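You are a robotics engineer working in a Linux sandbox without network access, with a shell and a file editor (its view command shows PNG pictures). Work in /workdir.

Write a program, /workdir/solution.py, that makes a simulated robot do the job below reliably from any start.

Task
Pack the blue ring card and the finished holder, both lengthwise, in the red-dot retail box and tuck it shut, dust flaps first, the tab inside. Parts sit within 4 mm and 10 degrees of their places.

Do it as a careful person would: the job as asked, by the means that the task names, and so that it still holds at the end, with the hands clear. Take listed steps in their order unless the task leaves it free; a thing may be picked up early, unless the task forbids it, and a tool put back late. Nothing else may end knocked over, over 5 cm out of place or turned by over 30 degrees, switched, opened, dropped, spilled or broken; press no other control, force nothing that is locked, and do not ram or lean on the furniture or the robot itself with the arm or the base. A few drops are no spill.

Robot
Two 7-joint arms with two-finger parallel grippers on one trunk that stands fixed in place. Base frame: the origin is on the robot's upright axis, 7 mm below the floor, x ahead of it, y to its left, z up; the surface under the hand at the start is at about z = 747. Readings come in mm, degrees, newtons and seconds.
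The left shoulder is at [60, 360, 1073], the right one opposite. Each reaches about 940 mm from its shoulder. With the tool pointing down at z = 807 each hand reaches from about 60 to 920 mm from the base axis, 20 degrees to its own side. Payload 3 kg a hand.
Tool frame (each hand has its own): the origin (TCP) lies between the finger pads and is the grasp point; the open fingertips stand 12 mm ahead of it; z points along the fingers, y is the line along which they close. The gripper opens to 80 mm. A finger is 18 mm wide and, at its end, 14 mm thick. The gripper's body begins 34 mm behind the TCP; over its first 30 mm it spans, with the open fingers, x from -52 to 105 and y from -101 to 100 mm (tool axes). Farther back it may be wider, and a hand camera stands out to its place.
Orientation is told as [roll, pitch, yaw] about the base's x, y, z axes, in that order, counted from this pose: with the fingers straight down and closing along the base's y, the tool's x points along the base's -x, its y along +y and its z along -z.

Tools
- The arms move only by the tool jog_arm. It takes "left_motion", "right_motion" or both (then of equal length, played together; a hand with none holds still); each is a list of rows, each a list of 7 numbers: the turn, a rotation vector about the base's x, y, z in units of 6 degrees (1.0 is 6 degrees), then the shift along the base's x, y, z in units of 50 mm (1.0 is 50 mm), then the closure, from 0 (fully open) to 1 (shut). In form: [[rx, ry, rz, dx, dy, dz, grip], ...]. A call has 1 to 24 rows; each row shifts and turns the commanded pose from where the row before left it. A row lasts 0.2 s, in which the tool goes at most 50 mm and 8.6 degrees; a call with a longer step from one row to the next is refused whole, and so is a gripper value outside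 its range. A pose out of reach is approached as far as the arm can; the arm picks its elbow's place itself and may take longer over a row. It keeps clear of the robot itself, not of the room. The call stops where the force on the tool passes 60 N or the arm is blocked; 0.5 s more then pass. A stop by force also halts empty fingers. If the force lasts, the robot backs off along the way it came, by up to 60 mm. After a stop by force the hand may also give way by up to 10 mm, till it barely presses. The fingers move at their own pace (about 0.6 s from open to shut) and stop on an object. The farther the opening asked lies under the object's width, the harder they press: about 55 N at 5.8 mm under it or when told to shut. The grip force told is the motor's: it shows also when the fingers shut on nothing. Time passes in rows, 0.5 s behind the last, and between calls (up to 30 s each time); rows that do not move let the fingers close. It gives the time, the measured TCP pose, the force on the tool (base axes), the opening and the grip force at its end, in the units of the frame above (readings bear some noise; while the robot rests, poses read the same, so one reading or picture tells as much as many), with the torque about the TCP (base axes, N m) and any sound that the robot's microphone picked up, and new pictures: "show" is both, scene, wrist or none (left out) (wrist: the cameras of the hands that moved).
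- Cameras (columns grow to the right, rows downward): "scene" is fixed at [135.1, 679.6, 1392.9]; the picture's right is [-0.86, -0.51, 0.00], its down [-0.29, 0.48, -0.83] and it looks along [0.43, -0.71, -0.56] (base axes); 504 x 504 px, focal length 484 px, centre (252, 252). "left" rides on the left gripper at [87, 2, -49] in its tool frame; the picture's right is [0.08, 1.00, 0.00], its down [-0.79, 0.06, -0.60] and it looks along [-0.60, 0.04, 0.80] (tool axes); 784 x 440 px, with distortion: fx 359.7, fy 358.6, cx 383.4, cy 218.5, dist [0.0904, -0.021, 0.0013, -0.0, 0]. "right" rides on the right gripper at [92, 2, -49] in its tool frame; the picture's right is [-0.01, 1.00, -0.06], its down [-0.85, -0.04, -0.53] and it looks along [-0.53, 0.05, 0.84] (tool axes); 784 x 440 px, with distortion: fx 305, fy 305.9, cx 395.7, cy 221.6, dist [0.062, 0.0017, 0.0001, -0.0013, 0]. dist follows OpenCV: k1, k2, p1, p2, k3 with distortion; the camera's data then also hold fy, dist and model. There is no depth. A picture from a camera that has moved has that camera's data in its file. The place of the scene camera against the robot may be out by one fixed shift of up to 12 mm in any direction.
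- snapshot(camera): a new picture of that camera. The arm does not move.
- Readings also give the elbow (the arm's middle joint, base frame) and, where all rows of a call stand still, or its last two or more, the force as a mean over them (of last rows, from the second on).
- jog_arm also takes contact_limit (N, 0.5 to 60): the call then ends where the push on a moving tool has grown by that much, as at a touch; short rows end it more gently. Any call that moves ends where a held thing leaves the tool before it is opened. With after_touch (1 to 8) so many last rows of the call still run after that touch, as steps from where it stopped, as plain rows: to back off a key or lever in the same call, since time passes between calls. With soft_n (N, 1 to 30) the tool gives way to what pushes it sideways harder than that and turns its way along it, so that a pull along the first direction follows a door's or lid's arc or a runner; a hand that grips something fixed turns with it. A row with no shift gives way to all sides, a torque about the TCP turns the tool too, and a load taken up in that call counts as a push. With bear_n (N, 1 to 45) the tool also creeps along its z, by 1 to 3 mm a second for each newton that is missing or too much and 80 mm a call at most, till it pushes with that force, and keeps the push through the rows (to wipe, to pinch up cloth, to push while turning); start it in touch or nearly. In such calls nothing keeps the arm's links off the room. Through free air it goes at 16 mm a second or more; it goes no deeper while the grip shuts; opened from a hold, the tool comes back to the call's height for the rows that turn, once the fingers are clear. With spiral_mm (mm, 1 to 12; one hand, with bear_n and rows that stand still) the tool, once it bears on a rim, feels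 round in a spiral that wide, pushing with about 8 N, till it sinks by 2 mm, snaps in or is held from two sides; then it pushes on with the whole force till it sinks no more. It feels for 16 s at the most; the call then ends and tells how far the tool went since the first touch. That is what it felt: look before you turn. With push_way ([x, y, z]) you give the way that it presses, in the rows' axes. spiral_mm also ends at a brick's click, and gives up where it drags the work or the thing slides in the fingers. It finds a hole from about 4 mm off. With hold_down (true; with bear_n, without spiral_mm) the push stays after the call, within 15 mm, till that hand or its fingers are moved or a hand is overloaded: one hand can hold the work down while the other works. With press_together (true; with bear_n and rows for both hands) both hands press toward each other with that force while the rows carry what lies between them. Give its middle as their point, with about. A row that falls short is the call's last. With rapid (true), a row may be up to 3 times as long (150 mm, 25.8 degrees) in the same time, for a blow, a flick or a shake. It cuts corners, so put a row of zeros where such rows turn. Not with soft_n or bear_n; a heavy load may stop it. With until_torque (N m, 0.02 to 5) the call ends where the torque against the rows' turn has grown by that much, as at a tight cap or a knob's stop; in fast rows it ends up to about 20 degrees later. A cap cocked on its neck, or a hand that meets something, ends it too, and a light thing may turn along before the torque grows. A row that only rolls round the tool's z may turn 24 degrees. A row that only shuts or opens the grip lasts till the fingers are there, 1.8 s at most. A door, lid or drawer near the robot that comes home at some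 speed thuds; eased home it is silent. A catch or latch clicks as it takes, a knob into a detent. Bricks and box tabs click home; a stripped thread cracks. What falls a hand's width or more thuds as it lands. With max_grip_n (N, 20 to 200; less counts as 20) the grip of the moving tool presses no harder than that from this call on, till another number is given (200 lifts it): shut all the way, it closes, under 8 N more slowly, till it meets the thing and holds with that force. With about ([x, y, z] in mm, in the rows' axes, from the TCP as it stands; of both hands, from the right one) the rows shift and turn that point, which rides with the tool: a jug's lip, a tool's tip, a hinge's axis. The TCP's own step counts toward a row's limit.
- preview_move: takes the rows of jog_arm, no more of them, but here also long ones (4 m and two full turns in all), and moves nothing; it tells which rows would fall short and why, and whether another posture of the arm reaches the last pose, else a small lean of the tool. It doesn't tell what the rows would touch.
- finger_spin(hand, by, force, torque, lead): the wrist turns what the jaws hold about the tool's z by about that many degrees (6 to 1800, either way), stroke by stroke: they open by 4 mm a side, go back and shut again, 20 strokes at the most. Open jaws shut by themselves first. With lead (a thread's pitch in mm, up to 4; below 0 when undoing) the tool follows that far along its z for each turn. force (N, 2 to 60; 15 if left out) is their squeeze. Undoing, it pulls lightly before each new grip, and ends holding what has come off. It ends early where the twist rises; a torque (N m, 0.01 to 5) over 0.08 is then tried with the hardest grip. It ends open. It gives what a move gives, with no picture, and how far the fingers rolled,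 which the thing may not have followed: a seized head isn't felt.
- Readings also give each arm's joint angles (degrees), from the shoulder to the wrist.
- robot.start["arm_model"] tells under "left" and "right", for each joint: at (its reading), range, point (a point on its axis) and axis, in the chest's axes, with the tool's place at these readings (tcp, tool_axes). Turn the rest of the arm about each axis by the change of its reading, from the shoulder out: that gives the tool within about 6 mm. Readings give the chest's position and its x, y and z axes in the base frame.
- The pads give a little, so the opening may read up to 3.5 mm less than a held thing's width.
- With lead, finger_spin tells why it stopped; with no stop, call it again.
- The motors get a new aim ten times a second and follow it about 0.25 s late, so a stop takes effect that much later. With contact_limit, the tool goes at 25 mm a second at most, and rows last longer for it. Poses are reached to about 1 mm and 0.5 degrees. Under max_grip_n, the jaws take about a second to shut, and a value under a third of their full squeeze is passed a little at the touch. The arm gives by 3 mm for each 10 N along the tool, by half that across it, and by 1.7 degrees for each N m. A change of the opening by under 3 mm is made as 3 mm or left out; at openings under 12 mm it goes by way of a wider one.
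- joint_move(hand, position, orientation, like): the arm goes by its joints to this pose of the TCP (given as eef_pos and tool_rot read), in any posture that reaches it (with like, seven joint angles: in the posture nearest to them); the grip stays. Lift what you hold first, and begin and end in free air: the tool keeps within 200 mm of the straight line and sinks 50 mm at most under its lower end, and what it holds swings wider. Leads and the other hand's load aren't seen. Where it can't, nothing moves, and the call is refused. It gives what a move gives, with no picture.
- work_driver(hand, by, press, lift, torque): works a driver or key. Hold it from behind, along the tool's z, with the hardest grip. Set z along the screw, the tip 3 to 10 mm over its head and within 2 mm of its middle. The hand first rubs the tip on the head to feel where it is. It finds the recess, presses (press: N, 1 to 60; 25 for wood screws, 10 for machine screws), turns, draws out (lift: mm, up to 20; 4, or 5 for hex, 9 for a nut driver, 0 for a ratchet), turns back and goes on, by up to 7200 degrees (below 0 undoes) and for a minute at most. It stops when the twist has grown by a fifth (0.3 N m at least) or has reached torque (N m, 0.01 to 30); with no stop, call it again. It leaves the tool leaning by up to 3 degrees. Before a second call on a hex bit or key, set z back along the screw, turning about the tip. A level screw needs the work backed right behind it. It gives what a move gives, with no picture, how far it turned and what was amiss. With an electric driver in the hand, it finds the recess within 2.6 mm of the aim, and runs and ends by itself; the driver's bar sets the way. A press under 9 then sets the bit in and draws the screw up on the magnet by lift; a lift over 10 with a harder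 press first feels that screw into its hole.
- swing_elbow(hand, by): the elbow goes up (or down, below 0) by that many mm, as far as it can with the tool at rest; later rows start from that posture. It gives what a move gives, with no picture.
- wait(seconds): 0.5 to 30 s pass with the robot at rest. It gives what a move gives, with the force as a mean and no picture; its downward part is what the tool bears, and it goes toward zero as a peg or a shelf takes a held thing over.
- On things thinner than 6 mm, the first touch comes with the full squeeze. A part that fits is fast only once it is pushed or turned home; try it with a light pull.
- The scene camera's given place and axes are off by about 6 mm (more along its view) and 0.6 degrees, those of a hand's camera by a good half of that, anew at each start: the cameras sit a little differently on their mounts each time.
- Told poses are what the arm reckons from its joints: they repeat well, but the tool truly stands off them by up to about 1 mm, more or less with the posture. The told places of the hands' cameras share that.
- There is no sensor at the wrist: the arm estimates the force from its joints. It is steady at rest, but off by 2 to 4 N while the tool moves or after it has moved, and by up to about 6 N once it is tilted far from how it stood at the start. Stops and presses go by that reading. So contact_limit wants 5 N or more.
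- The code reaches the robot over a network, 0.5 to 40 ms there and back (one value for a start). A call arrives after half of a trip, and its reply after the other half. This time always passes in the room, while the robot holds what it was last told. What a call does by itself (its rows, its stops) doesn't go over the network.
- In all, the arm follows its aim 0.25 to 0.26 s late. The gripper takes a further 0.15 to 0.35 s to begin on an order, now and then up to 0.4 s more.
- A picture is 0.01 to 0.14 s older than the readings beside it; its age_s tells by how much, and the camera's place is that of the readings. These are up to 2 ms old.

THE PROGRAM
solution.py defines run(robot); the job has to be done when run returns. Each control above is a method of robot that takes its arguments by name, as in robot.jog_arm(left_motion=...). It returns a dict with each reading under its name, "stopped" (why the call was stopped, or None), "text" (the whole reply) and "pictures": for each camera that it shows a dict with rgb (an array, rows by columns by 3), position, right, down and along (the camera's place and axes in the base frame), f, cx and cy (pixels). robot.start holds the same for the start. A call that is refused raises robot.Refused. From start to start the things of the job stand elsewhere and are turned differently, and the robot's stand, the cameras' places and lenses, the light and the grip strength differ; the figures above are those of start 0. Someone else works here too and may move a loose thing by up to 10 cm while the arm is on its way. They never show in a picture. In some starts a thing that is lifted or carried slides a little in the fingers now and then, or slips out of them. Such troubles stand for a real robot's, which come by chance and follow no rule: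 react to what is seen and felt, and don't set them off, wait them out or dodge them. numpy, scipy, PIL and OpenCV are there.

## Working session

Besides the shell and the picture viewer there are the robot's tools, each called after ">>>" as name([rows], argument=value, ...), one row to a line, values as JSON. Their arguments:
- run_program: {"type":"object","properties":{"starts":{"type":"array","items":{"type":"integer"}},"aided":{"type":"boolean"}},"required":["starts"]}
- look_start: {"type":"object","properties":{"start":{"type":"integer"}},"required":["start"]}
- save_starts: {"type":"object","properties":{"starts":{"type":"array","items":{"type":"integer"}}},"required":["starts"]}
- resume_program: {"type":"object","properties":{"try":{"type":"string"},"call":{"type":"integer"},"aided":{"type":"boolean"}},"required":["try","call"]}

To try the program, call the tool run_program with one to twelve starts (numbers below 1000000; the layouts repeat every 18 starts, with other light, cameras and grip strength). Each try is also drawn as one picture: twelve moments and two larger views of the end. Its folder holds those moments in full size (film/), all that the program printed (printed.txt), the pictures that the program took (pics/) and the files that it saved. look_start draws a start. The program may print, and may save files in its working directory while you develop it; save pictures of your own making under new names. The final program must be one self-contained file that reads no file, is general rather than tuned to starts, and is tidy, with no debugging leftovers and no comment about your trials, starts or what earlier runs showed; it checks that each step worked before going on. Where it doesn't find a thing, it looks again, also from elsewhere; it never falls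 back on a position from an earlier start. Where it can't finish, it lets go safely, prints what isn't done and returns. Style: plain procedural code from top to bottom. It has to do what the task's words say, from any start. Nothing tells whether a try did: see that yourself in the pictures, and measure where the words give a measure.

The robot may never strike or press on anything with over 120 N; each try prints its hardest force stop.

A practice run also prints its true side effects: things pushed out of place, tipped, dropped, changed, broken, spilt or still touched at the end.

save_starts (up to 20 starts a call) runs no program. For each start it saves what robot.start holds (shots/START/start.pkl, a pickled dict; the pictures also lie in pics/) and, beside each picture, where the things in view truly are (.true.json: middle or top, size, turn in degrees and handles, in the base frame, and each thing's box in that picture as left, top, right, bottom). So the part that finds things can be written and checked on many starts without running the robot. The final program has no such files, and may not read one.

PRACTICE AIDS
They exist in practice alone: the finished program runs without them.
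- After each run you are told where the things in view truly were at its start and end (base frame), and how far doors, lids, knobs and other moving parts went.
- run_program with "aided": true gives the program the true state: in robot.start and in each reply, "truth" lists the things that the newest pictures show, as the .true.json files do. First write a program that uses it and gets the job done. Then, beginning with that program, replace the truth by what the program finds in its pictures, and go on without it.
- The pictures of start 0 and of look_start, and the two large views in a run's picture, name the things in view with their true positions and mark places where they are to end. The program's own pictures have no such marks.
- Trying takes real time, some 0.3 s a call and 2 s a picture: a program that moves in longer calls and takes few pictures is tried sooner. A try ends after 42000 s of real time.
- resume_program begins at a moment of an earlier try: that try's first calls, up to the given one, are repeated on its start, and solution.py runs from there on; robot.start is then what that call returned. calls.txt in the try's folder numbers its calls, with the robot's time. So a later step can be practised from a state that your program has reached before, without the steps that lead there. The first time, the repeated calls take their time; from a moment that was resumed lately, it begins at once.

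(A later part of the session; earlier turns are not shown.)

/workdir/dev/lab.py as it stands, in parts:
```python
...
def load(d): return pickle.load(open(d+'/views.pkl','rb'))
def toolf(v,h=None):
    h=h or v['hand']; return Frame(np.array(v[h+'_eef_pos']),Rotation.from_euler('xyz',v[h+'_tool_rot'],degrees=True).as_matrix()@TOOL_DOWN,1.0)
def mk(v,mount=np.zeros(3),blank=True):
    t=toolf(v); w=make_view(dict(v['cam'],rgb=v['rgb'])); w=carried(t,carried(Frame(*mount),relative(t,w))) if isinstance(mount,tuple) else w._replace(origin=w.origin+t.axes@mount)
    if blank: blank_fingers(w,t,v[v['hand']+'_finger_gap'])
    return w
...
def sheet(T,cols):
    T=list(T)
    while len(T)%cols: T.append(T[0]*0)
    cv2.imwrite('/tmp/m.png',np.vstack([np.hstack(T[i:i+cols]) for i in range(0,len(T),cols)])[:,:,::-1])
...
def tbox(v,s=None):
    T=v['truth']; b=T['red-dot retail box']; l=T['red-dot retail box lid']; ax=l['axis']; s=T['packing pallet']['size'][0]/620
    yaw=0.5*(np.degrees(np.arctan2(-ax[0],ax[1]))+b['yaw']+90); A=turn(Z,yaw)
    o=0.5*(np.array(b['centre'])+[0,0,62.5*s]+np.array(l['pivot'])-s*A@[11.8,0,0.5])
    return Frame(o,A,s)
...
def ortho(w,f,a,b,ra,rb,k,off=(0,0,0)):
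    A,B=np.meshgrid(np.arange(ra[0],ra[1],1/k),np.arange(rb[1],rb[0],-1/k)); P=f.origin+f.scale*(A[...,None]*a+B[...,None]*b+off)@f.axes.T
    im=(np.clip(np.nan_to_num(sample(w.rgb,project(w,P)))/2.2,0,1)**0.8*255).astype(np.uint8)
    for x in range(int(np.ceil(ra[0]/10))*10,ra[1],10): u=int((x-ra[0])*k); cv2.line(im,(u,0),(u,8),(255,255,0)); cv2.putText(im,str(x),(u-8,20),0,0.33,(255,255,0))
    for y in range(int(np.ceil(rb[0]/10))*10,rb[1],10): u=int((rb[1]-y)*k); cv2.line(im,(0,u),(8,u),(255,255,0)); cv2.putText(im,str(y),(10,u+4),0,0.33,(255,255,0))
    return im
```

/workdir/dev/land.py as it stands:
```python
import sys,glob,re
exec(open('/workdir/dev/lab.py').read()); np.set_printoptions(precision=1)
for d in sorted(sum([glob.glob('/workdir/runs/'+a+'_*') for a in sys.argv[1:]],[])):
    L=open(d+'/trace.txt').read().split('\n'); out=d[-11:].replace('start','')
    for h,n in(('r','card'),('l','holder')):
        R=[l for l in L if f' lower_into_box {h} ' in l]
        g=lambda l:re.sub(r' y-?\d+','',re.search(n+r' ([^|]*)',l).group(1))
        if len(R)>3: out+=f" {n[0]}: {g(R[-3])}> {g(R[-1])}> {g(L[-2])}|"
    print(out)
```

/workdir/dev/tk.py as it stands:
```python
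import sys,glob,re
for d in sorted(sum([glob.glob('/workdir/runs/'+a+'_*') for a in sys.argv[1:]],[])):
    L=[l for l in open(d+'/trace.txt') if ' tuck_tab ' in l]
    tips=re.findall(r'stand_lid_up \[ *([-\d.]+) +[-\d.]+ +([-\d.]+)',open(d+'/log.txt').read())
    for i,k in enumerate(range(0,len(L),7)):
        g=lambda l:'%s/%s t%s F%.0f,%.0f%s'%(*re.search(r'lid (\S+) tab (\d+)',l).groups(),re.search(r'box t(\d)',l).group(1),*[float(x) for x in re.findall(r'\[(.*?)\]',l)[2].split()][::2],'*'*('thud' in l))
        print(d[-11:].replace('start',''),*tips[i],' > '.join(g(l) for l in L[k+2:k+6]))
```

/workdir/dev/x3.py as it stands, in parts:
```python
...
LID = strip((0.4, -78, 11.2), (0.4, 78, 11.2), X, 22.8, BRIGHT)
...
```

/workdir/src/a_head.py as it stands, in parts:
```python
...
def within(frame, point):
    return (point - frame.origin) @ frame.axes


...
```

>>> run_program(starts=[12,13,14,15,16,17,18,19,20,21,22,25], aided=true)

```text
start 12: the program ran to its end; ended at 394 s after 294 calls; force stops 0; side effects: none; picture: runs/031_start12/film.png
truly, at the start (base frame, mm): ring card middle [394.0, -194.0, 792.0], turned 92.0 degrees; finished holder middle [395.0, 196.0, 768.0], turned 162.0 degrees; red-dot retail box right dust flap middle [489.0, -69.0, 875.0], turned to 92.0 degrees (shut 0.0, open 90.0); red-dot retail box left dust flap middle [483.0, 93.0, 875.0], turned to 92.0 degrees (shut 0.0, open 90.0); red-dot retail box tuck tab middle [499.0, 13.0, 895.0], turned to 20.0 degrees (shut 90.0, open 22.0); red-dot retail box lid middle [499.0, 13.0, 878.0], turned to 100.0 degrees (shut 0.0, open 110.0); red-dot retail box middle [485.0, 12.0, 805.0], turned -88.0 degrees; retail box leaflet middle [753.0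, 39.0, 864.0], turned -92.0 degrees; packing pallet middle [446.0, 11.0, 757.0], turned -88.0 degrees; green-sealed box middle [559.0, 448.0, 798.0], turned -91.0 degrees; red-sealed box middle [617.0, 445.0, 798.0], turned -91.0 degrees; blue-sealed box middle [675.0, 446.0, 798.0], turned -91.0 degrees; orange-sealed box middle [733.0, 442.0, 798.0], turned -91.0 degrees; ribbed foam stand middle [646.0, 446.0, 748.0], turned -91.0 degrees
truly, at the end (base frame, mm): red-dot retail box right dust flap middle [488.0, -60.0, 866.0], turned to 0.9 degrees (shut 0.0, open 90.0); red-dot retail box lid middle [485.0, 12.0, 867.0], turned to -0.0 degrees (shut 0.0, open 110.0); red-dot retail box tuck tab middle [474.0, 12.0, 861.0], turned to 87.9 degrees (shut 90.0, open 22.0); red-dot retail box middle [484.0, 12.0, 805.0], turned -88.0 degrees; packing pallet middle [446.0, 11.0, 757.0], turned -88.0 degrees; retail box leaflet middle [753.0, 39.0, 864.0], turned -92.0 degrees
truly, parts that move: red-dot retail box right dust flap turns from 0 (shut) to 90 (open) degrees: 92 at the start, -0 to 92 on the way, 0.9 at the end; red-dot retail box left dust flap turns from 0 (shut) to 90 (open) degrees: 92 at the start, -0 to 92 on the way, 0.9 at the end; red-dot retail box tuck tab turns from 90 (shut) to 22 (open) degrees: 20 at the start, -0 to 121.2 on the way, 87.9 at the end; red-dot retail box lid turns from 0 (shut) to 110 (open) degrees: 100 at the start, -0 to 175 on the way, -0 at the end
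The card and the holder are packed, and the box is tucked shut.

start 13: the program ran to its end; ended at 417 s after 344 calls; force stops 0; side effects: none; picture: runs/031_start13/film.png
truly, at the start (base frame, mm): ring card middle [514.0, -159.0, 793.0], turned 93.0 degrees; finished holder middle [472.0, 236.0, 770.0], turned -173.0 degrees; red-dot retail box right dust flap middle [603.0, -38.0, 872.0], turned to 92.0 degrees (shut 0.0, open 90.0); red-dot retail box tuck tab middle [612.0, 39.0, 891.0], turned to 20.0 degrees (shut 90.0, open 22.0); red-dot retail box left dust flap middle [595.0, 116.0, 872.0], turned to 92.0 degrees (shut 0.0, open 90.0); red-dot retail box lid middle [611.0, 39.0, 874.0], turned to 100.0 degrees (shut 0.0, open 110.0); green-sealed box middle [631.0, 544.0, 801.0], turned -102.0 degrees; red-sealed box middle [688.0, 530.0, 801.0], turned -102.0 degrees; red-dot retail box middle [599.0, 39.0, 805.0], turned -87.0 degrees; blue-sealed box middle [745.0, 520.0, 801.0], turned -102.0 degrees; ribbed foam stand middle [716.0, 526.0, 751.0], turned -102.0 degrees; packing pallet middle [561.0, 37.0, 759.0], turned -87.0 degrees; orange-sealed box middle [801.0, 506.0, 801.0], turned -102.0 degrees
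truly, at the end (base frame, mm): red-dot retail box left dust flap middle [594.0, 116.0, 872.0], turned to 91.4 degrees (shut 0.0, open 90.0); red-dot retail box tuck tab middle [627.0, 40.0, 884.0], turned to 11.7 degrees (shut 90.0, open 22.0); red-dot retail box lid middle [616.0, 40.0, 871.0], turned to 136.0 degrees (shut 0.0, open 110.0); red-dot retail box middle [598.0, 39.0, 805.0], turned -87.0 degrees; red-dot retail box right dust flap middle [602.0, -38.0, 872.0], turned to 91.2 degrees (shut 0.0, open 90.0); packing pallet middle [561.0, 37.0, 759.0], turned -87.0 degrees; green-sealed box middle [631.0, 544.0, 801.0], turned -102.0 degrees; red-sealed box middle [688.0, 530.0, 801.0], turned -102.0 degrees
truly, parts that move: red-dot retail box right dust flap turns from 0 (shut) to 90 (open) degrees: 92 at the start, 91.2 to 92 on the way, 91.2 at the end; red-dot retail box tuck tab turns from 90 (shut) to 22 (open) degrees: 20 at the start, -0 to 20 on the way, 11.7 at the end; red-dot retail box left dust flap turns from 0 (shut) to 90 (open) degrees: 92 at the start, 91.4 to 92 on the way, 91.4 at the end; red-dot retail box lid turns from 0 (shut) to 110 (open) degrees: 100 at the start, 100 to 175 on the way, 136 at the end; export carton right bottom flap turns from 90 (shut) to 0 (open) degrees: -0 at the start, -0 to -0 on the way, -0 at the end; export carton back wall turns from 90 (shut) to 0 (open) degrees: 178 at the start, 178 to 178 on the way, 178 at the end; export carton back bottom flap turns from 90 (shut) to 0 (open) degrees: 0 at the start, 0 to 0 on the way, 0 at the end; export carton front bottom flap turns from 90 (shut) to 0 (open) degrees: 0 at the start, 0 to 0 on the way, 0 at the end
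Stopped: the holder was not found standing. Not done: pack the holder, fold the dust flaps, tuck the box shut.

start 14: the program ran to its end; ended at 398 s after 294 calls; force stops 0; side effects: none; picture: runs/031_start14/film.png
truly, at the start (base frame, mm): ring card middle [446.0, -104.0, 795.0], turned 95.0 degrees; finished holder middle [418.0, 282.0, 770.0], turned 154.0 degrees; red-dot retail box right dust flap middle [534.0, 25.0, 877.0], turned to 92.0 degrees (shut 0.0, open 90.0); red-dot retail box tuck tab middle [541.0, 107.0, 897.0], turned to 20.0 degrees (shut 90.0, open 22.0); red-dot retail box lid middle [540.0, 107.0, 880.0], turned to 100.0 degrees (shut 0.0, open 110.0); red-dot retail box left dust flap middle [520.0, 186.0, 877.0], turned to 92.0 degrees (shut 0.0, open 90.0); red-dot retail box middle [527.0, 106.0, 807.0], turned -85.0 degrees; packing pallet middle [487.0, 102.0, 759.0], turned -85.0 degrees; green-sealed box middle [606.0, 619.0, 800.0], turned -95.0 degrees
truly, at the end (base frame, mm): red-dot retail box right dust flap middle [533.0, 34.0, 868.0], turned to 0.9 degrees (shut 0.0, open 90.0); red-dot retail box lid middle [527.0, 106.0, 869.0], turned to -0.0 degrees (shut 0.0, open 110.0); red-dot retail box middle [526.0, 105.0, 807.0], turned -85.0 degrees; packing pallet middle [487.0, 102.0, 759.0], turned -85.0 degrees; retail box leaflet middle [785.0, 213.0, 866.0], turned -75.0 degrees
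truly, parts that move: red-dot retail box right dust flap turns from 0 (shut) to 90 (open) degrees: 92 at the start, -0 to 92 on the way, 0.9 at the end; red-dot retail box tuck tab turns from 90 (shut) to 22 (open) degrees: 20 at the start, -0 to 119 on the way, 87.9 at the end; red-dot retail box lid turns from 0 (shut) to 110 (open) degrees: 100 at the start, -0 to 175 on the way, -0 at the end; red-dot retail box left dust flap turns from 0 (shut) to 90 (open) degrees: 92 at the start, -0 to 92 on the way, 0.9 at the end
The card and the holder are packed, and the box is tucked shut.

start 15: the program ran to its end; ended at 469 s after 359 calls; force stops 0; side effects: none; picture: runs/031_start15/film.png
truly, at the start (base frame, mm): ring card middle [369.0, -146.0, 803.0], turned 89.0 degrees; finished holder middle [377.0, 232.0, 783.0], turned -91.0 degrees; red-dot retail box left dust flap middle [468.0, 120.0, 881.0], turned to 92.0 degrees (shut 0.0, open 90.0); red-dot retail box tuck tab middle [480.0, 43.0, 900.0], turned to 20.0 degrees (shut 90.0, open 22.0); red-dot retail box lid middle [479.0, 43.0, 884.0], turned to 100.0 degrees (shut 0.0, open 110.0); red-dot retail box right dust flap middle [465.0, -33.0, 881.0], turned to 92.0 degrees (shut 0.0, open 90.0); red-dot retail box middle [466.0, 43.0, 815.0], turned -91.0 degrees; retail box leaflet middle [720.0, 114.0, 878.0], turned -92.0 degrees; packing pallet middle [429.0, 44.0, 770.0], turned -91.0 degrees; orange-sealed box middle [687.0, 454.0, 812.0], turned -124.0 degrees; blue-sealed box middle [640.0, 488.0, 812.0], turned -124.0 degrees
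truly, at the end (base frame, mm): red-dot retail box right dust flap middle [465.0, -25.0, 873.0], turned to 0.8 degrees (shut 0.0, open 90.0); red-dot retail box lid middle [467.0, 43.0, 874.0], turned to -0.0 degrees (shut 0.0, open 110.0); red-dot retail box tuck tab middle [456.0, 43.0, 868.0], turned to 87.8 degrees (shut 90.0, open 22.0); red-dot retail box middle [466.0, 43.0, 815.0], turned -91.0 degrees; packing pallet middle [429.0, 44.0, 770.0], turned -91.0 degrees; retail box leaflet middle [720.0, 114.0, 878.0], turned -92.0 degrees
truly, parts that move: red-dot retail box left dust flap turns from 0 (shut) to 90 (open) degrees: 92 at the start, -0 to 92 on the way, 0.8 at the end; red-dot retail box tuck tab turns from 90 (shut) to 22 (open) degrees: 20 at the start, -0 to 110.5 on the way, 87.8 at the end; red-dot retail box lid turns from 0 (shut) to 110 (open) degrees: 100 at the start, -0 to 175 on the way, -0 at the end; red-dot retail box right dust flap turns from 0 (shut) to 90 (open) degrees: 92 at the start, -0 to 92 on the way, 0.8 at the end
Stopped: the lid does not stand upright. Not done: tuck the box shut.

start 16: the program ran to its end; ended at 475 s after 360 calls; force stops 0; side effects: none; picture: runs/031_start16/film.png
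truly, at the start (base frame, mm): ring card middle [465.0, -146.0, 805.0], turned 92.0 degrees; finished holder middle [453.0, 222.0, 782.0], turned 180.0 degrees; red-dot retail box left dust flap middle [549.0, 130.0, 884.0], turned to 92.0 degrees (shut 0.0, open 90.0); red-dot retail box right dust flap middle [556.0, -26.0, 884.0], turned to 92.0 degrees (shut 0.0, open 90.0); red-dot retail box tuck tab middle [566.0, 53.0, 904.0], turned to 20.0 degrees (shut 90.0, open 22.0); red-dot retail box lid middle [565.0, 53.0, 887.0], turned to 100.0 degrees (shut 0.0, open 110.0); red-sealed box middle [704.0, 493.0, 812.0], turned -126.0 degrees; green-sealed box middle [659.0, 529.0, 812.0], turned -126.0 degrees; blue-sealed box middle [752.0, 460.0, 812.0], turned -126.0 degrees; red-dot retail box middle [552.0, 52.0, 817.0], turned -88.0 degrees; orange-sealed box middle [797.0, 425.0, 812.0], turned -126.0 degrees; ribbed foam stand middle [728.0, 478.0, 763.0], turned -126.0 degrees; packing pallet middle [514.0, 50.0, 771.0], turned -88.0 degrees; retail box leaflet middle [807.0, -7.0, 879.0], turned -93.0 degrees
truly, at the end (base frame, mm): red-dot retail box right dust flap middle [555.0, -16.0, 876.0], turned to 0.8 degrees (shut 0.0, open 90.0); red-dot retail box lid middle [552.0, 53.0, 877.0], turned to -0.0 degrees (shut 0.0, open 110.0); red-dot retail box middle [552.0, 53.0, 817.0], turned -87.0 degrees; packing pallet middle [514.0, 50.0, 771.0], turned -88.0 degrees; retail box leaflet middle [807.0, -7.0, 879.0], turned -93.0 degrees
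truly, parts that move: red-dot retail box left dust flap turns from 0 (shut) to 90 (open) degrees: 92 at the start, -0 to 92 on the way, 0.8 at the end; red-dot retail box right dust flap turns from 0 (shut) to 90 (open) degrees: 92 at the start, -0 to 92 on the way, 0.8 at the end; red-dot retail box tuck tab turns from 90 (shut) to 22 (open) degrees: 20 at the start, -0 to 120.8 on the way, 87.8 at the end; red-dot retail box lid turns from 0 (shut) to 110 (open) degrees: 100 at the start, -0 to 175 on the way, -0 at the end
Stopped: the lid does not stand upright. Not done: tuck the box shut.

start 17: the program ran to its end; ended at 393 s after 294 calls; force stops 0; side effects: none; picture: runs/031_start17/film.png
truly, at the start (base frame, mm): ring card middle [411.0, -168.0, 804.0], turned 96.0 degrees; finished holder middle [378.0, 210.0, 781.0], turned 46.0 degrees; red-dot retail box tuck tab middle [497.0, 33.0, 901.0], turned to 20.0 degrees (shut 90.0, open 22.0); red-dot retail box lid middle [496.0, 33.0, 885.0], turned to 100.0 degrees (shut 0.0, open 110.0); retail box leaflet middle [757.0, 21.0, 879.0], turned -84.0 degrees; orange-sealed box middle [657.0, 463.0, 814.0], turned -105.0 degrees; red-dot retail box middle [483.0, 32.0, 816.0], turned -84.0 degrees; blue-sealed box middle [601.0, 480.0, 814.0], turned -105.0 degrees; red-sealed box middle [545.0, 493.0, 814.0], turned -105.0 degrees; green-sealed box middle [489.0, 509.0, 814.0], turned -105.0 degrees; packing pallet middle [446.0, 28.0, 771.0], turned -84.0 degrees; ribbed foam stand middle [573.0, 487.0, 763.0], turned -105.0 degrees
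truly, at the end (base frame, mm): red-dot retail box right dust flap middle [491.0, -36.0, 874.0], turned to 0.8 degrees (shut 0.0, open 90.0); red-dot retail box lid middle [484.0, 32.0, 875.0], turned to -0.0 degrees (shut 0.0, open 110.0); red-dot retail box middle [483.0, 32.0, 816.0], turned -84.0 degrees; packing pallet middle [446.0, 28.0, 771.0], turned -84.0 degrees; retail box leaflet middle [757.0, 21.0, 879.0], turned -84.0 degrees
truly, parts that move: red-dot retail box tuck tab turns from 90 (shut) to 22 (open) degrees: 20 at the start, -0 to 116.3 on the way, 87.8 at the end; red-dot retail box lid turns from 0 (shut) to 110 (open) degrees: 100 at the start, -0 to 175 on the way, -0 at the end; red-dot retail box right dust flap turns from 0 (shut) to 90 (open) degrees: 92 at the start, 0 to 92 on the way, 0.8 at the end; red-dot retail box left dust flap turns from 0 (shut) to 90 (open) degrees: 92 at the start, -0 to 92 on the way, 0.8 at the end
The card and the holder are packed, and the box is tucked shut.

start 18: the program ran to its end; ended at 385 s after 328 calls; force stops 0; side effects: none; picture: runs/031_start18/film.png
truly, at the start (base frame, mm): ring card middle [456.0, -157.0, 808.0], turned 90.0 degrees; finished holder middle [442.0, 237.0, 784.0], turned -142.0 degrees; red-dot retail box left dust flap middle [553.0, 126.0, 890.0], turned to 92.0 degrees (shut 0.0, open 90.0); red-dot retail box tuck tab middle [567.0, 45.0, 910.0], turned to 20.0 degrees (shut 90.0, open 22.0); red-dot retail box lid middle [567.0, 45.0, 893.0], turned to 100.0 degrees (shut 0.0, open 110.0); red-dot retail box right dust flap middle [554.0, -35.0, 890.0], turned to 92.0 degrees (shut 0.0, open 90.0); red-dot retail box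 middle [553.0, 45.0, 820.0], turned -90.0 degrees; packing pallet middle [514.0, 45.0, 772.0], turned -90.0 degrees
truly, at the end (base frame, mm): ring card middle [560.0, 44.0, 811.0], turned 90.0 degrees; red-dot retail box left dust flap middle [554.0, 125.0, 890.0], turned to 91.5 degrees (shut 0.0, open 90.0); red-dot retail box tuck tab middle [585.0, 45.0, 902.0], turned to 11.4 degrees (shut 90.0, open 22.0); red-dot retail box lid middle [573.0, 45.0, 889.0], turned to 139.4 degrees (shut 0.0, open 110.0); retail box leaflet middle [845.0, 101.0, 879.0], turned -103.0 degrees; orange-sealed box middle [807.0, 428.0, 814.0], turned -139.0 degrees; red-dot retail box middle [553.0, 45.0, 820.0], turned -90.0 degrees; blue-sealed box middle [771.0, 473.0, 814.0], turned -139.0 degrees; red-dot retail box right dust flap middle [553.0, -36.0, 890.0], turned to 91.5 degrees (shut 0.0, open 90.0); red-sealed box middle [731.0, 515.0, 814.0], turned -139.0 degrees; ribbed foam stand middle [752.0, 495.0, 764.0], turned -139.0 degrees; packing pallet middle [514.0, 45.0, 772.0], turned -90.0 degrees; green-sealed box middle [694.0, 560.0, 814.0], turned -139.0 degrees
truly, parts that move: red-dot retail box left dust flap turns from 0 (shut) to 90 (open) degrees: 92 at the start, 91.5 to 92 on the way, 91.5 at the end; red-dot retail box tuck tab turns from 90 (shut) to 22 (open) degrees: 20 at the start, -0 to 20 on the way, 11.4 at the end; red-dot retail box lid turns from 0 (shut) to 110 (open) degrees: 100 at the start, 100 to 175 on the way, 139.4 at the end; red-dot retail box right dust flap turns from 0 (shut) to 90 (open) degrees: 92 at the start, 91.5 to 92 on the way, 91.5 at the end; export carton right wall turns from 90 (shut) to 0 (open) degrees: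 2 at the start, 2 to 2 on the way, 2 at the end; export carton right bottom flap turns from 90 (shut) to 0 (open) degrees: -0 at the start, -0 to -0 on the way, -0 at the end; export carton back wall turns from 90 (shut) to 0 (open) degrees: 178 at the start, 178 to 178 on the way, 178 at the end; export carton back bottom flap turns from 90 (shut) to 0 (open) degrees: 0 at the start, 0 to 0 on the way, 0 at the end
Stopped: the holder was not found standing. Not done: pack the holder, fold the dust flaps, tuck the box shut.

start 19: the program ran to its end; ended at 385 s after 293 calls; force stops 0; side effects: none; picture: runs/031_start19/film.png
truly, at the start (base frame, mm): ring card middle [414.0, -111.0, 794.0], turned 85.0 degrees; finished holder middle [443.0, 254.0, 771.0], turned 19.0 degrees; red-dot retail box right dust flap middle [518.0, -5.0, 872.0], turned to 92.0 degrees (shut 0.0, open 90.0); red-dot retail box tuck tab middle [538.0, 69.0, 891.0], turned to 20.0 degrees (shut 90.0, open 22.0); red-dot retail box lid middle [537.0, 69.0, 875.0], turned to 100.0 degrees (shut 0.0, open 110.0); red-dot retail box left dust flap middle [532.0, 146.0, 872.0], turned to 92.0 degrees (shut 0.0, open 90.0); green-sealed box middle [614.0, 494.0, 804.0], turned -85.0 degrees; red-sealed box middle [672.0, 498.0, 804.0], turned -85.0 degrees; red-dot retail box middle [524.0, 70.0, 806.0], turned -95.0 degrees; blue-sealed box middle [729.0, 506.0, 804.0], turned -85.0 degrees; packing pallet middle [487.0, 74.0, 761.0], turned -95.0 degrees; ribbed foam stand middle [701.0, 503.0, 753.0], turned -85.0 degrees; orange-sealed box middle [787.0, 509.0, 804.0], turned -85.0 degrees; retail box leaflet middle [806.0, 43.0, 869.0], turned -99.0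 degrees
truly, at the end (base frame, mm): red-dot retail box right dust flap middle [518.0, 3.0, 863.0], turned to 0.9 degrees (shut 0.0, open 90.0); red-dot retail box lid middle [525.0, 70.0, 865.0], turned to -0.0 degrees (shut 0.0, open 110.0); red-dot retail box middle [524.0, 70.0, 806.0], turned -95.0 degrees; packing pallet middle [487.0, 74.0, 761.0], turned -95.0 degrees; retail box leaflet middle [806.0, 43.0, 869.0], turned -99.0 degrees
truly, parts that move: red-dot retail box right dust flap turns from 0 (shut) to 90 (open) degrees: 92 at the start, -0 to 92 on the way, 0.9 at the end; red-dot retail box tuck tab turns from 90 (shut) to 22 (open) degrees: 20 at the start, -0 to 115.1 on the way, 87.8 at the end; red-dot retail box lid turns from 0 (shut) to 110 (open) degrees: 100 at the start, -0 to 175 on the way, -0 at the end; red-dot retail box left dust flap turns from 0 (shut) to 90 (open) degrees: 92 at the start, -0 to 92 on the way, 0.9 at the end
The card and the holder are packed, and the box is tucked shut.

start 20: the program ran to its end; ended at 389 s after 293 calls; force stops 0; side effects: none; picture: runs/031_start20/film.png
truly, at the start (base frame, mm): ring card middle [427.0, -253.0, 811.0], turned 88.0 degrees; finished holder middle [419.0, 149.0, 786.0], turned 7.0 degrees; red-dot retail box right dust flap middle [531.0, -134.0, 894.0], turned to 92.0 degrees (shut 0.0, open 90.0); red-dot retail box tuck tab middle [548.0, -52.0, 915.0], turned to 20.0 degrees (shut 90.0, open 22.0); red-dot retail box lid middle [547.0, -52.0, 897.0], turned to 100.0 degrees (shut 0.0, open 110.0); red-dot retail box left dust flap middle [537.0, 30.0, 894.0], turned to 92.0 degrees (shut 0.0, open 90.0); red-dot retail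 box middle [534.0, -52.0, 823.0], turned -92.0 degrees; packing pallet middle [494.0, -51.0, 775.0], turned -92.0 degrees; red-sealed box middle [718.0, 424.0, 816.0], turned -108.0 degrees; blue-sealed box middle [774.0, 408.0, 816.0], turned -108.0 degrees; retail box leaflet middle [829.0, -66.0, 881.0], turned -101.0 degrees; green-sealed box middle [663.0, 443.0, 816.0], turned -108.0 degrees; orange-sealed box middle [828.0, 389.0, 816.0], turned -108.0 degrees
truly, at the end (base frame, mm): red-dot retail box right dust flap middle [531.0, -125.0, 885.0], turned to 0.9 degrees (shut 0.0, open 90.0); red-dot retail box lid middle [534.0, -52.0, 886.0], turned to -0.0 degrees (shut 0.0, open 110.0); red-dot retail box middle [533.0, -52.0, 823.0], turned -92.0 degrees; packing pallet middle [494.0, -51.0, 775.0], turned -92.0 degrees; retail box leaflet middle [829.0, -66.0, 881.0], turned -101.0 degrees
truly, parts that move: red-dot retail box right dust flap turns from 0 (shut) to 90 (open) degrees: 92 at the start, -0 to 92 on the way, 0.9 at the end; red-dot retail box tuck tab turns from 90 (shut) to 22 (open) degrees: 20 at the start, -0 to 123.6 on the way, 87.9 at the end; red-dot retail box lid turns from 0 (shut) to 110 (open) degrees: 100 at the start, -0 to 175 on the way, -0 at the end; red-dot retail box left dust flap turns from 0 (shut) to 90 (open) degrees: 92 at the start, -0 to 92 on the way, 0.9 at the end; export carton right bottom flap turns from 90 (shut) to 0 (open) degrees: -0 at the start, -0 to -0 on the way, -0 at the end
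The card and the holder are packed, and the box is tucked shut.

start 21: the program ran to its end; ended at 391 s after 294 calls; force stops 0; side effects: none; picture: runs/031_start21/film.png
truly, at the start (base frame, mm): ring card middle [398.0, -226.0, 799.0], turned 93.0 degrees; finished holder middle [365.0, 147.0, 776.0], turned 171.0 degrees; red-dot retail box left dust flap middle [481.0, 50.0, 878.0], turned to 92.0 degrees (shut 0.0, open 90.0); red-dot retail box tuck tab middle [498.0, -27.0, 898.0], turned to 20.0 degrees (shut 90.0, open 22.0); red-dot retail box lid middle [497.0, -27.0, 881.0], turned to 100.0 degrees (shut 0.0, open 110.0); red-dot retail box right dust flap middle [488.0, -105.0, 878.0], turned to 92.0 degrees (shut 0.0, open 90.0); retail box leaflet middle [736.0, -140.0, 873.0], turned -85.0 degrees; red-dot retail box middle [484.0, -28.0, 811.0], turned -87.0 degrees; green-sealed box middle [624.0, 380.0, 808.0], turned -47.0 degrees; red-sealed box middle [667.0, 418.0, 808.0], turned -47.0 degrees; packing pallet middle [447.0, -29.0, 765.0], turned -87.0 degrees
truly, at the end (base frame, mm): red-dot retail box right dust flap middle [487.0, -97.0, 870.0], turned to 0.8 degrees (shut 0.0, open 90.0); red-dot retail box lid middle [485.0, -29.0, 871.0], turned to -0.0 degrees (shut 0.0, open 110.0); red-dot retail box middle [484.0, -29.0, 811.0], turned -87.0 degrees; packing pallet middle [447.0, -29.0, 765.0], turned -87.0 degrees; retail box leaflet middle [736.0, -140.0, 873.0], turned -85.0 degrees
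truly, parts that move: red-dot retail box left dust flap turns from 0 (shut) to 90 (open) degrees: 92 at the start, -0 to 92 on the way, 0.8 at the end; red-dot retail box tuck tab turns from 90 (shut) to 22 (open) degrees: 20 at the start, -0 to 124.8 on the way, 87.8 at the end; red-dot retail box lid turns from 0 (shut) to 110 (open) degrees: 100 at the start, -0 to 175 on the way, -0 at the end; red-dot retail box right dust flap turns from 0 (shut) to 90 (open) degrees: 92 at the start, -0 to 92 on the way, 0.8 at the end; export carton right bottom flap turns from 90 (shut) to 0 (open) degrees: -0 at the start, -0 to -0 on the way, -0 at the end
The card and the holder are packed, and the box is tucked shut.

start 22: the program ran to its end; ended at 392 s after 294 calls; force stops 0; side effects: none; picture: runs/031_start22/film.png
truly, at the start (base frame, mm): ring card middle [454.0, -299.0, 809.0], turned 85.0 degrees; finished holder middle [478.0, 83.0, 784.0], turned 171.0 degrees; red-dot retail box left dust flap middle [580.0, -26.0, 891.0], turned to 92.0 degrees (shut 0.0, open 90.0); red-dot retail box tuck tab middle [586.0, -108.0, 912.0], turned to 20.0 degrees (shut 90.0, open 22.0); red-dot retail box lid middle [585.0, -108.0, 894.0], turned to 100.0 degrees (shut 0.0, open 110.0); red-dot retail box right dust flap middle [564.0, -187.0, 891.0], turned to 92.0 degrees (shut 0.0, open 90.0); red-dot retail box middle [572.0, -107.0, 821.0], turned -95.0 degrees; packing pallet middle [532.0, -103.0, 773.0], turned -95.0 degrees; green-sealed box middle [683.0, 375.0, 814.0], turned -121.0 degrees; red-sealed box middle [732.0, 344.0, 814.0], turned -121.0 degrees
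truly, at the end (base frame, mm): red-dot retail box right dust flap middle [565.0, -178.0, 882.0], turned to 0.9 degrees (shut 0.0, open 90.0); red-dot retail box lid middle [572.0, -107.0, 884.0], turned to -0.0 degrees (shut 0.0, open 110.0); red-dot retail box middle [571.0, -107.0, 821.0], turned -95.0 degrees; packing pallet middle [532.0, -103.0, 773.0], turned -95.0 degrees; retail box leaflet middle [857.0, -105.0, 880.0], turned -107.0 degrees
truly, parts that move: red-dot retail box left dust flap turns from 0 (shut) to 90 (open) degrees: 92 at the start, -0 to 92 on the way, 0.9 at the end; red-dot retail box tuck tab turns from 90 (shut) to 22 (open) degrees: 20 at the start, 0.1 to 119.8 on the way, 87.9 at the end; red-dot retail box lid turns from 0 (shut) to 110 (open) degrees: 100 at the start, -0 to 175 on the way, -0 at the end; red-dot retail box right dust flap turns from 0 (shut) to 90 (open) degrees: 92 at the start, -0 to 92 on the way, 0.9 at the end
The card and the holder are packed, and the box is tucked shut.

start 25: the program ran to its end; ended at 382 s after 328 calls; force stops 0; side effects: none; picture: runs/031_start25/film.png
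truly, at the start (base frame, mm): ring card middle [440.0, -191.0, 792.0], turned 89.0 degrees; finished holder middle [450.0, 192.0, 771.0], turned -91.0 degrees; red-dot retail box left dust flap middle [542.0, 78.0, 871.0], turned to 92.0 degrees (shut 0.0, open 90.0); red-dot retail box tuck tab middle [553.0, 0.0, 891.0], turned to 20.0 degrees (shut 90.0, open 22.0); red-dot retail box lid middle [553.0, 0.0, 874.0], turned to 100.0 degrees (shut 0.0, open 110.0); green-sealed box middle [653.0, 463.0, 801.0], turned -79.0 degrees; red-dot retail box middle [540.0, 0.0, 804.0], turned -91.0 degrees; red-sealed box middle [710.0, 472.0, 801.0], turned -79.0 degrees
truly, at the end (base frame, mm): ring card middle [547.0, 0.0, 795.0], turned 89.0 degrees; red-dot retail box left dust flap middle [541.0, 77.0, 871.0], turned to 91.5 degrees (shut 0.0, open 90.0); red-dot retail box tuck tab middle [569.0, -1.0, 883.0], turned to 11.5 degrees (shut 90.0, open 22.0); red-dot retail box lid middle [557.0, -1.0, 871.0], turned to 137.5 degrees (shut 0.0, open 110.0); retail box leaflet middle [826.0, 68.0, 866.0], turned -84.0 degrees; red-dot retail box middle [539.0, 0.0, 804.0], turned -92.0 degrees; red-dot retail box right dust flap middle [537.0, -77.0, 871.0], turned to 91.5 degrees (shut 0.0, open 90.0); green-sealed box middle [653.0, 463.0, 801.0], turned -79.0 degrees; packing pallet middle [502.0, 1.0, 758.0], turned -91.0 degrees; red-sealed box middle [710.0, 472.0, 801.0], turned -79.0 degrees; blue-sealed box middle [767.0, 484.0, 801.0], turned -79.0 degrees; orange-sealed box middle [824.0, 493.0, 801.0], turned -79.0 degrees; ribbed foam stand middle [739.0, 479.0, 751.0], turned -79.0 degrees
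truly, parts that move: red-dot retail box left dust flap turns from 0 (shut) to 90 (open) degrees: 92 at the start, 91.5 to 92 on the way, 91.5 at the end; red-dot retail box tuck tab turns from 90 (shut) to 22 (open) degrees: 20 at the start, -0 to 20 on the way, 11.5 at the end; red-dot retail box lid turns from 0 (shut) to 110 (open) degrees: 100 at the start, 100 to 175 on the way, 137.5 at the end; red-dot retail box right dust flap turns from 0 (shut) to 90 (open) degrees: 92 at the start, 91.5 to 92 on the way, 91.5 at the end
Stopped: the holder was not found standing. Not done: pack the holder, fold the dust flaps, tuck the box shut.
```

```bash
cd /workdir && python dev/land.py 031 | sed -E 's/ t[0-9]+ h-?[0-9]+ >/ >/g'; grep -h " LID " runs/031_start1[56]/log.txt | cut -c1-110; cat > /tmp/a.py <<'E'
exec(open('/workdir/dev/lab.py').read())
T=[]
for d in ('031_start13','031_start18','031_start25'):
    L=load('runs/'+d); V=[v for v in L if v['tag']=='measure_box' and v['hand']=='left' and abs(within(tbox(v),toolf(v).origin)[0])<10]
    for v in V[:2]:
        w=mk(v,v['mount']); b=tbox(v); T.append(ortho(w,b,Y,X,(-100,73),(-20,20),3,(0,0,-80))[:120,:519])
for d in ('031_start15','031_start16'):
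    L=load('runs/'+d); V=[v for v in L if v['tag']=='lid_angle'][2:4]
    for v in V:
        w=mk(v,v['mount']); b=tbox(v); T.append(ortho(w,b,Y,X,(-90,83),(-20,20),3,(0,0,0))[:120,:519])
sheet(T,2)
E
python /tmp/a.py
```

```text
031_12 c: 7.0,-0.3,46 > 7.0,-1.3,-10 > 7.0,-1.3,-10 t0 h0 | h: 0.1,2.0,56 > 0.0,1.0,-34 > 0.0,1.0,-34 t91 h9 |
031_13 c: 5.9,-1.3,44 > -0.1,-1.0,-10 > 0.0,0.0,-10 t10 h-0 | h: -1.1,-1.9,56 > -3.1,-1.8,-33 > -3.1,-1.8,-33 t100 h8 |
031_14 c: 7.1,0.4,46 > 7.1,0.4,-9 > 8.1,0.3,-9 t0 h0 | h: 0.2,2.0,59 > 0.4,5.0,-34 > 0.4,5.0,-34 t91 h8 |
031_15 c: 6.0,0.1,41 > 5.0,-0.9,-9 > 0.0,-1.0,-9 t10 h-1 | h: -3.0,0.9,55 > -3.0,0.9,-31 > -5.0,0.9,-31 t96 h7 |
031_16 c: 7.0,0.7,46 > 7.0,0.7,-9 > -1.0,0.1,-9 t9 h-1 | h: 1.1,2.0,56 > 0.0,0.0,-32 > -3.0,0.2,-32 t99 h8 |
031_17 c: 5.9,-1.6,45 > 6.9,-1.7,-9 > 7.0,-0.8,-9 t0 h1 | h: -0.9,1.1,56 > -0.9,1.1,-32 > 0.1,1.0,-32 t91 h8 |
031_18 c: 7.0,0.0,47 > 7.0,-1.0,-9 > 7.0,-1.0,-9 t0 h1 | h: -0.0,1.0,58 > -4.0,1.0,-33 > -4.0,1.0,-33 t98 h8 |
031_19 c: 7.2,-1.3,45 > 6.2,-1.4,-9 > 7.1,-0.4,-9 t0 h-0 | h: 1.1,-0.9,54 > 1.2,-1.9,-32 > 2.1,-0.8,-32 t90 h8 |
031_20 c: 6.0,0.2,46 > 6.0,0.2,-9 > 6.0,-0.8,-9 t0 h0 | h: -1.0,1.0,59 > -1.0,1.0,-34 > -1.0,-0.0,-34 t91 h8 |
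031_21 c: 7.0,-1.3,45 > 7.0,-1.3,-9 > 7.0,-0.3,-9 t0 h-1 | h: 0.1,2.0,56 > 0.1,2.0,-32 > 0.1,3.0,-32 t91 h7 |
031_22 c: 7.0,0.6,46 > 7.0,0.6,-9 > 8.0,0.7,-9 t0 h0 | h: 0.8,2.1,59 > -0.1,1.0,-34 > -0.1,1.0,-34 t91 h8 |
031_25 c: 6.0,0.2,45 > 7.0,0.2,-9 > 8.0,0.3,-9 t0 h-1 | h: 1.0,1.0,56 > -4.0,0.9,-32 > -4.0,0.9,-32 t100 h7 |
  276 tilt_about_hinge<lid_angle LID 0.94 [12.4 -0.2  1. ] [ -0.  -68.1  -0.2] s-0.1 0.0s
  286 tilt_about_hinge<lid_angle LID 0.79 [11.5 -0.2  1.8] [ -0.  -86.9  -0.2] s-0.1 0.1s
  277 tilt_about_hinge<lid_angle LID 0.94 [12.6 -0.7  0.6] [  0.  -67.5   0.3] s-0.2 0.1s
  287 tilt_about_hinge<lid_angle LID 0.79 [11.4 -0.8  0.9] [  0.  -87.3  -0.5] s-0.2 0.0s
```

View /tmp/m.png

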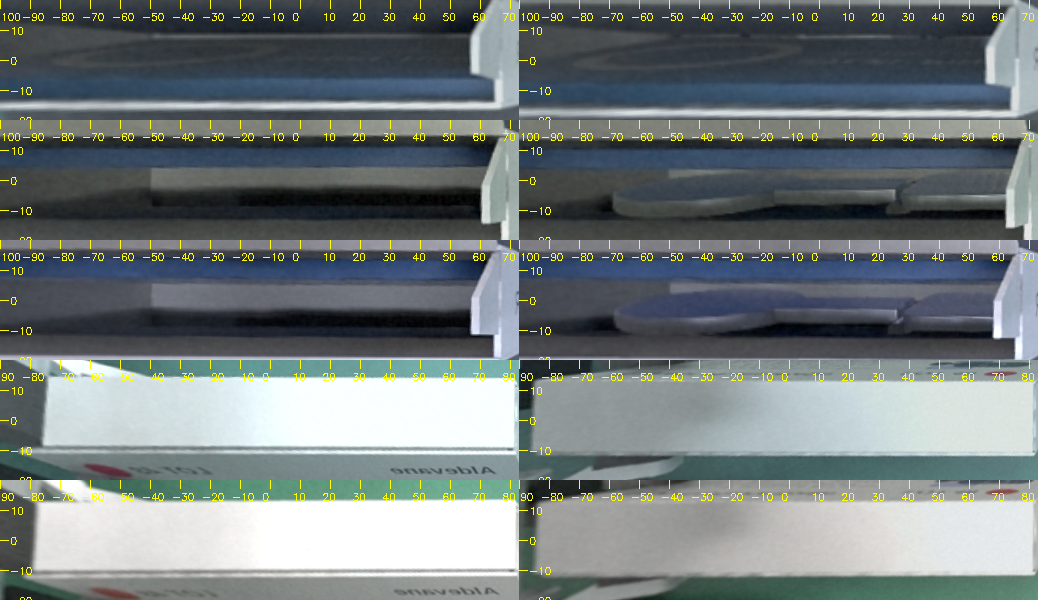

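```bash
cd /workdir
grep -E "card_in_box|stand_card|lower_into|measure_held " runs/031_start13/log.txt | cut -c1-150; grep -E " (stand_card_up|lower_into_box) " runs/031_start13/trace.txt | sed -E 's/\[[^]]*\] \[[^]]*\] [0-9.]+ \[[^]]*\]//; s/\| L9.*lid/lid/' | cut -c1-140; python dev/tk.py 031
```

```text
  140 measure_held<lower_into_box BOX_FRONT 0.88 [-1.3  1.1  0.3] [0.  0.  0.2] s-0.6 0.1s
  140 measure_held<lower_into_box CARD_FACE 1.00 [  3.5  -0.7 134.5] [-0.1  0.1  0.2] s-0.6 0.0s
140 measure_held  box t0 | card 4.0,-0.2,147 t0 y-180 h1 | holder -115.8,203.2,-35 t91 y-86 h8 | L92 R92 lid 139 tab 11
145 lower_into_box - box t0 | card -0.1,-1.0,-10 t9 y-180 h-0 | holder -115.8,203.2,-35 t91 y-86 h8 | L92 R92 lid 137 tab 11
155 card_in_box -7.0 box t0 | card -0.1,-1.0,-10 t9 y-180 h-0 | holder -115.8,203.2,-35 t91 y-86 h8 | L92 R92 lid 137 tab 11
165 card_in_box -7.5 box t0 | card -0.1,-1.0,-10 t9 y-180 h-0 | holder -115.8,203.2,-35 t91 y-86 h8 | L92 R92 lid 137 tab 11
  196 measure_held<lower_into_box BOX_FRONT 0.73 [ 0.2 -1.3 -0.9] [ 0.   0.  -0.1] s-0.6 0.1s
  196 measure_held<lower_into_box HOLDER_FACE 0.87 [-0.8  6.7 67.3] [-3.8 -0.2 -0. ] s-0.6 0.1s
196 measure_held  box t0 | card -0.1,-1.0,-10 t9 y-180 h-0 | holder -0.8,4.0,126 t90 y0 h10 | L92 R92 lid 137 tab 11
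202 card_in_box - box t0 | card 6.0,-0.3,-9 t2 y-180 h1 | holder -4.9,2.3,126 t90 y0 h8 | L92 R91 lid 137 tab 12
208 card_in_box 9.8 box t3 | card 8.0,-0.4,-9 t3 y-180 h1 | holder -5.9,2.3,126 t90 y0 h8 | L91 R91 lid 137 tab 12
208 stand_card_up 9.8 box t3 | card 8.0,-0.4,-9 t3 y-180 h1 | holder -5.9,2.3,126 t90 y0 h8 | L91 R91 lid 137 tab 12
  211 measure_held<lower_into_box BOX_FRONT 0.63 [-3.4 -3.8  1.9] [ 0.   0.  -0.1] s-0.6 0.1s
  211 measure_held<lower_into_box HOLDER_FACE 0.90 [-7.6  6.2 65.2] [-3.  -0.1 -0. ] s-0.6 0.1s
211 measure_held  box t3 | card 8.0,-0.4,-9 t3 y-180 h1 | holder -5.9,2.3,126 t90 y0 h7 | L91 R91 lid 137 tab 12
216 lower_into_box - box t0 | card 0.0,0.0,-10 t10 y-180 h-0 | holder -3.1,-1.8,-33 t100 y0 h8 | L91 R91 lid 136 tab 12
232 card_in_box -7.5 box t0 | card 0.0,0.0,-10 t10 y-180 h-0 | holder -3.1,-1.8,-33 t100 y0 h8 | L91 R91 lid 136 tab 12
136 163.5 lower_into_box r  box t0 | card -94.0,-193.4,28 t0 y-180 h-0 | holder -115.8,203.2,-35 t91 y-86 h8 lid 139 tab 11  
137 166.8 lower_into_box r  box t0 | card 3.9,-1.2,148 t0 y-180 h-0 | holder -115.8,203.2,-35 t91 y-86 h8 lid 139 tab 11  
141 173.7 lower_into_box r  box t0 | card 2.9,-1.2,60 t0 y-180 h-0 | holder -115.8,203.2,-35 t91 y-86 h8 lid 139 tab 11  
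142 174.8 lower_into_box r  box t0 | card 4.9,-1.3,45 t0 y-180 h1 | holder -115.8,203.2,-35 t91 y-86 h8 lid 139 tab 11  
143 175.8 lower_into_box r  box t0 | card 5.9,-1.3,44 t0 y-180 h1 | holder -115.8,203.2,-35 t91 y-86 h8 lid 139 tab 11  
144 178.1 lower_into_box r  box t0 | card -0.1,-1.0,-10 t9 y-180 h-0 | holder -115.8,203.2,-35 t91 y-86 h8 lid 137 tab 11  
145 179.4 lower_into_box r  box t0 | card -0.1,-1.0,-10 t9 y-180 h-0 | holder -115.8,203.2,-35 t91 y-86 h8 lid 137 tab 11  
192 238.3 lower_into_box l  box t0 | card -0.1,-1.0,-10 t9 y-180 h-0 | holder -115.7,204.2,5 t90 y-85 h7 lid 137 tab 11  
193 242.4 lower_into_box l  box t0 | card -0.1,-1.0,-10 t9 y-180 h-0 | holder -0.8,4.0,126 t90 y0 h10 lid 137 tab 11  
197 249.3 stand_card_up l  box t0 | card -0.1,-1.0,-10 t9 y-180 h-0 | holder 0.1,2.0,66 t90 y0 h12 lid 137 tab 11  
198 254.7 stand_card_up l  box t0 | card 6.0,-0.3,-9 t2 y-180 h1 | holder 4.1,1.8,66 t90 y0 h8 lid 137 tab 12  
199 255.8 stand_card_up l  box t0 | card 6.0,-0.3,-9 t2 y-180 h1 | holder 0.1,2.0,67 t90 y0 h8 lid 137 tab 12  
200 257.3 stand_card_up l  box t0 | card 6.0,-0.3,-9 t2 y-180 h1 | holder -4.9,2.3,126 t90 y0 h8 lid 137 tab 12  
201 258.0 stand_card_up l  box t0 | card 6.0,-0.3,-9 t2 y-180 h1 | holder -4.9,2.3,126 t90 y0 h8 lid 137 tab 12  
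203 259.8 stand_card_up l  box t0 | card 6.0,-0.3,-9 t2 y-180 h1 | holder 0.2,3.0,67 t90 y0 h8 lid 137 tab 12  
204 265.1 stand_card_up l  box t3 | card 8.0,-0.4,-9 t3 y-180 h1 | holder 5.1,2.7,66 t90 y0 h8 lid 137 tab 12  
205 266.6 stand_card_up l  box t3 | card 8.0,-0.4,-9 t3 y-180 h1 | holder -0.9,2.0,68 t90 y0 h8 lid 137 tab 12  
206 268.2 stand_card_up l  box t3 | card 8.0,-0.4,-9 t3 y-180 h1 | holder -5.9,1.3,126 t90 y0 h7 lid 137 tab 12  
207 268.9 stand_card_up l  box t3 | card 8.0,-0.4,-9 t3 y-180 h1 | holder -5.9,2.3,126 t90 y0 h8 lid 137 tab 12  
212 272.8 lower_into_box l  box t3 | card 8.0,-0.4,-9 t3 y-180 h1 | holder -3.0,-0.8,71 t90 y0 h12 lid 137 tab 12  
213 273.9 lower_into_box l  box t3 | card 8.0,-0.4,-9 t3 y-180 h1 | holder -1.0,0.1,56 t90 y0 h12 lid 137 tab 12  
214 274.9 lower_into_box l  box t3 | card 8.0,-0.4,-9 t3 y-180 h1 | holder -1.1,-1.9,56 t90 y0 h12 lid 137 tab 12  
215 277.2 lower_into_box l  box t0 | card 0.0,0.0,-10 t10 y-180 h-0 | holder -3.1,-1.8,-33 t100 y0 h8 lid 136 tab 12  
216 278.5 lower_into_box l  box t0 | card 0.0,0.0,-10 t10 y-180 h-0 | holder -3.1,-1.8,-33 t100 y0 h8 lid 136 tab 12  
031_12 9.1 34.5 94/18 t2 F2,1 > 56/121 t3 F-0,2* > 29/117 t3 F-2,4 > 28/105 t2 F1,1
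031_14 10.6 33.4 100/30 t2 F1,1 > 57/119 t4 F-0,4* > 22/110 t4 F-2,2 > 22/103 t2 F3,1
031_15 12.8 32.2 103/20 t2 F-0,2 > 53/110 t3 F-3,4* > 23/104 t3 F-1,2 > 22/104 t2 F-0,1
031_16 14.6 33.6 104/16 t2 F-0,-0 > 67/121 t3 F-2,3* > 21/110 t4 F-5,0 > 23/104 t2 F-0,-1
031_17 7.4 32.3 93/22 t2 F0,-1 > 44/116 t4 F-2,3* > 20/105 t4 F-3,1 > 20/102 t2 F1,0
031_19 12.9 32.7 102/18 t2 F-1,0 > 58/115 t4 F-2,3* > 18/106 t4 F-4,3 > 18/102 t2 F1,1
031_20 9.1 34.9 95/21 t2 F-0,0 > 58/124 t3 F-3,2* > 22/110 t4 F-4,2 > 23/104 t2 F0,0
031_21 10.2 34.1 98/21 t2 F-1,1 > 55/125 t3 F-3,3* > 24/112 t3 F-4,5 > 24/104 t2 F-1,-0
031_22 10.8 34.9 97/19 t2 F-1,1 > 62/120 t3 F-1,4* > 24/113 t3 F-4,4 > 24/104 t2 F1,1
```

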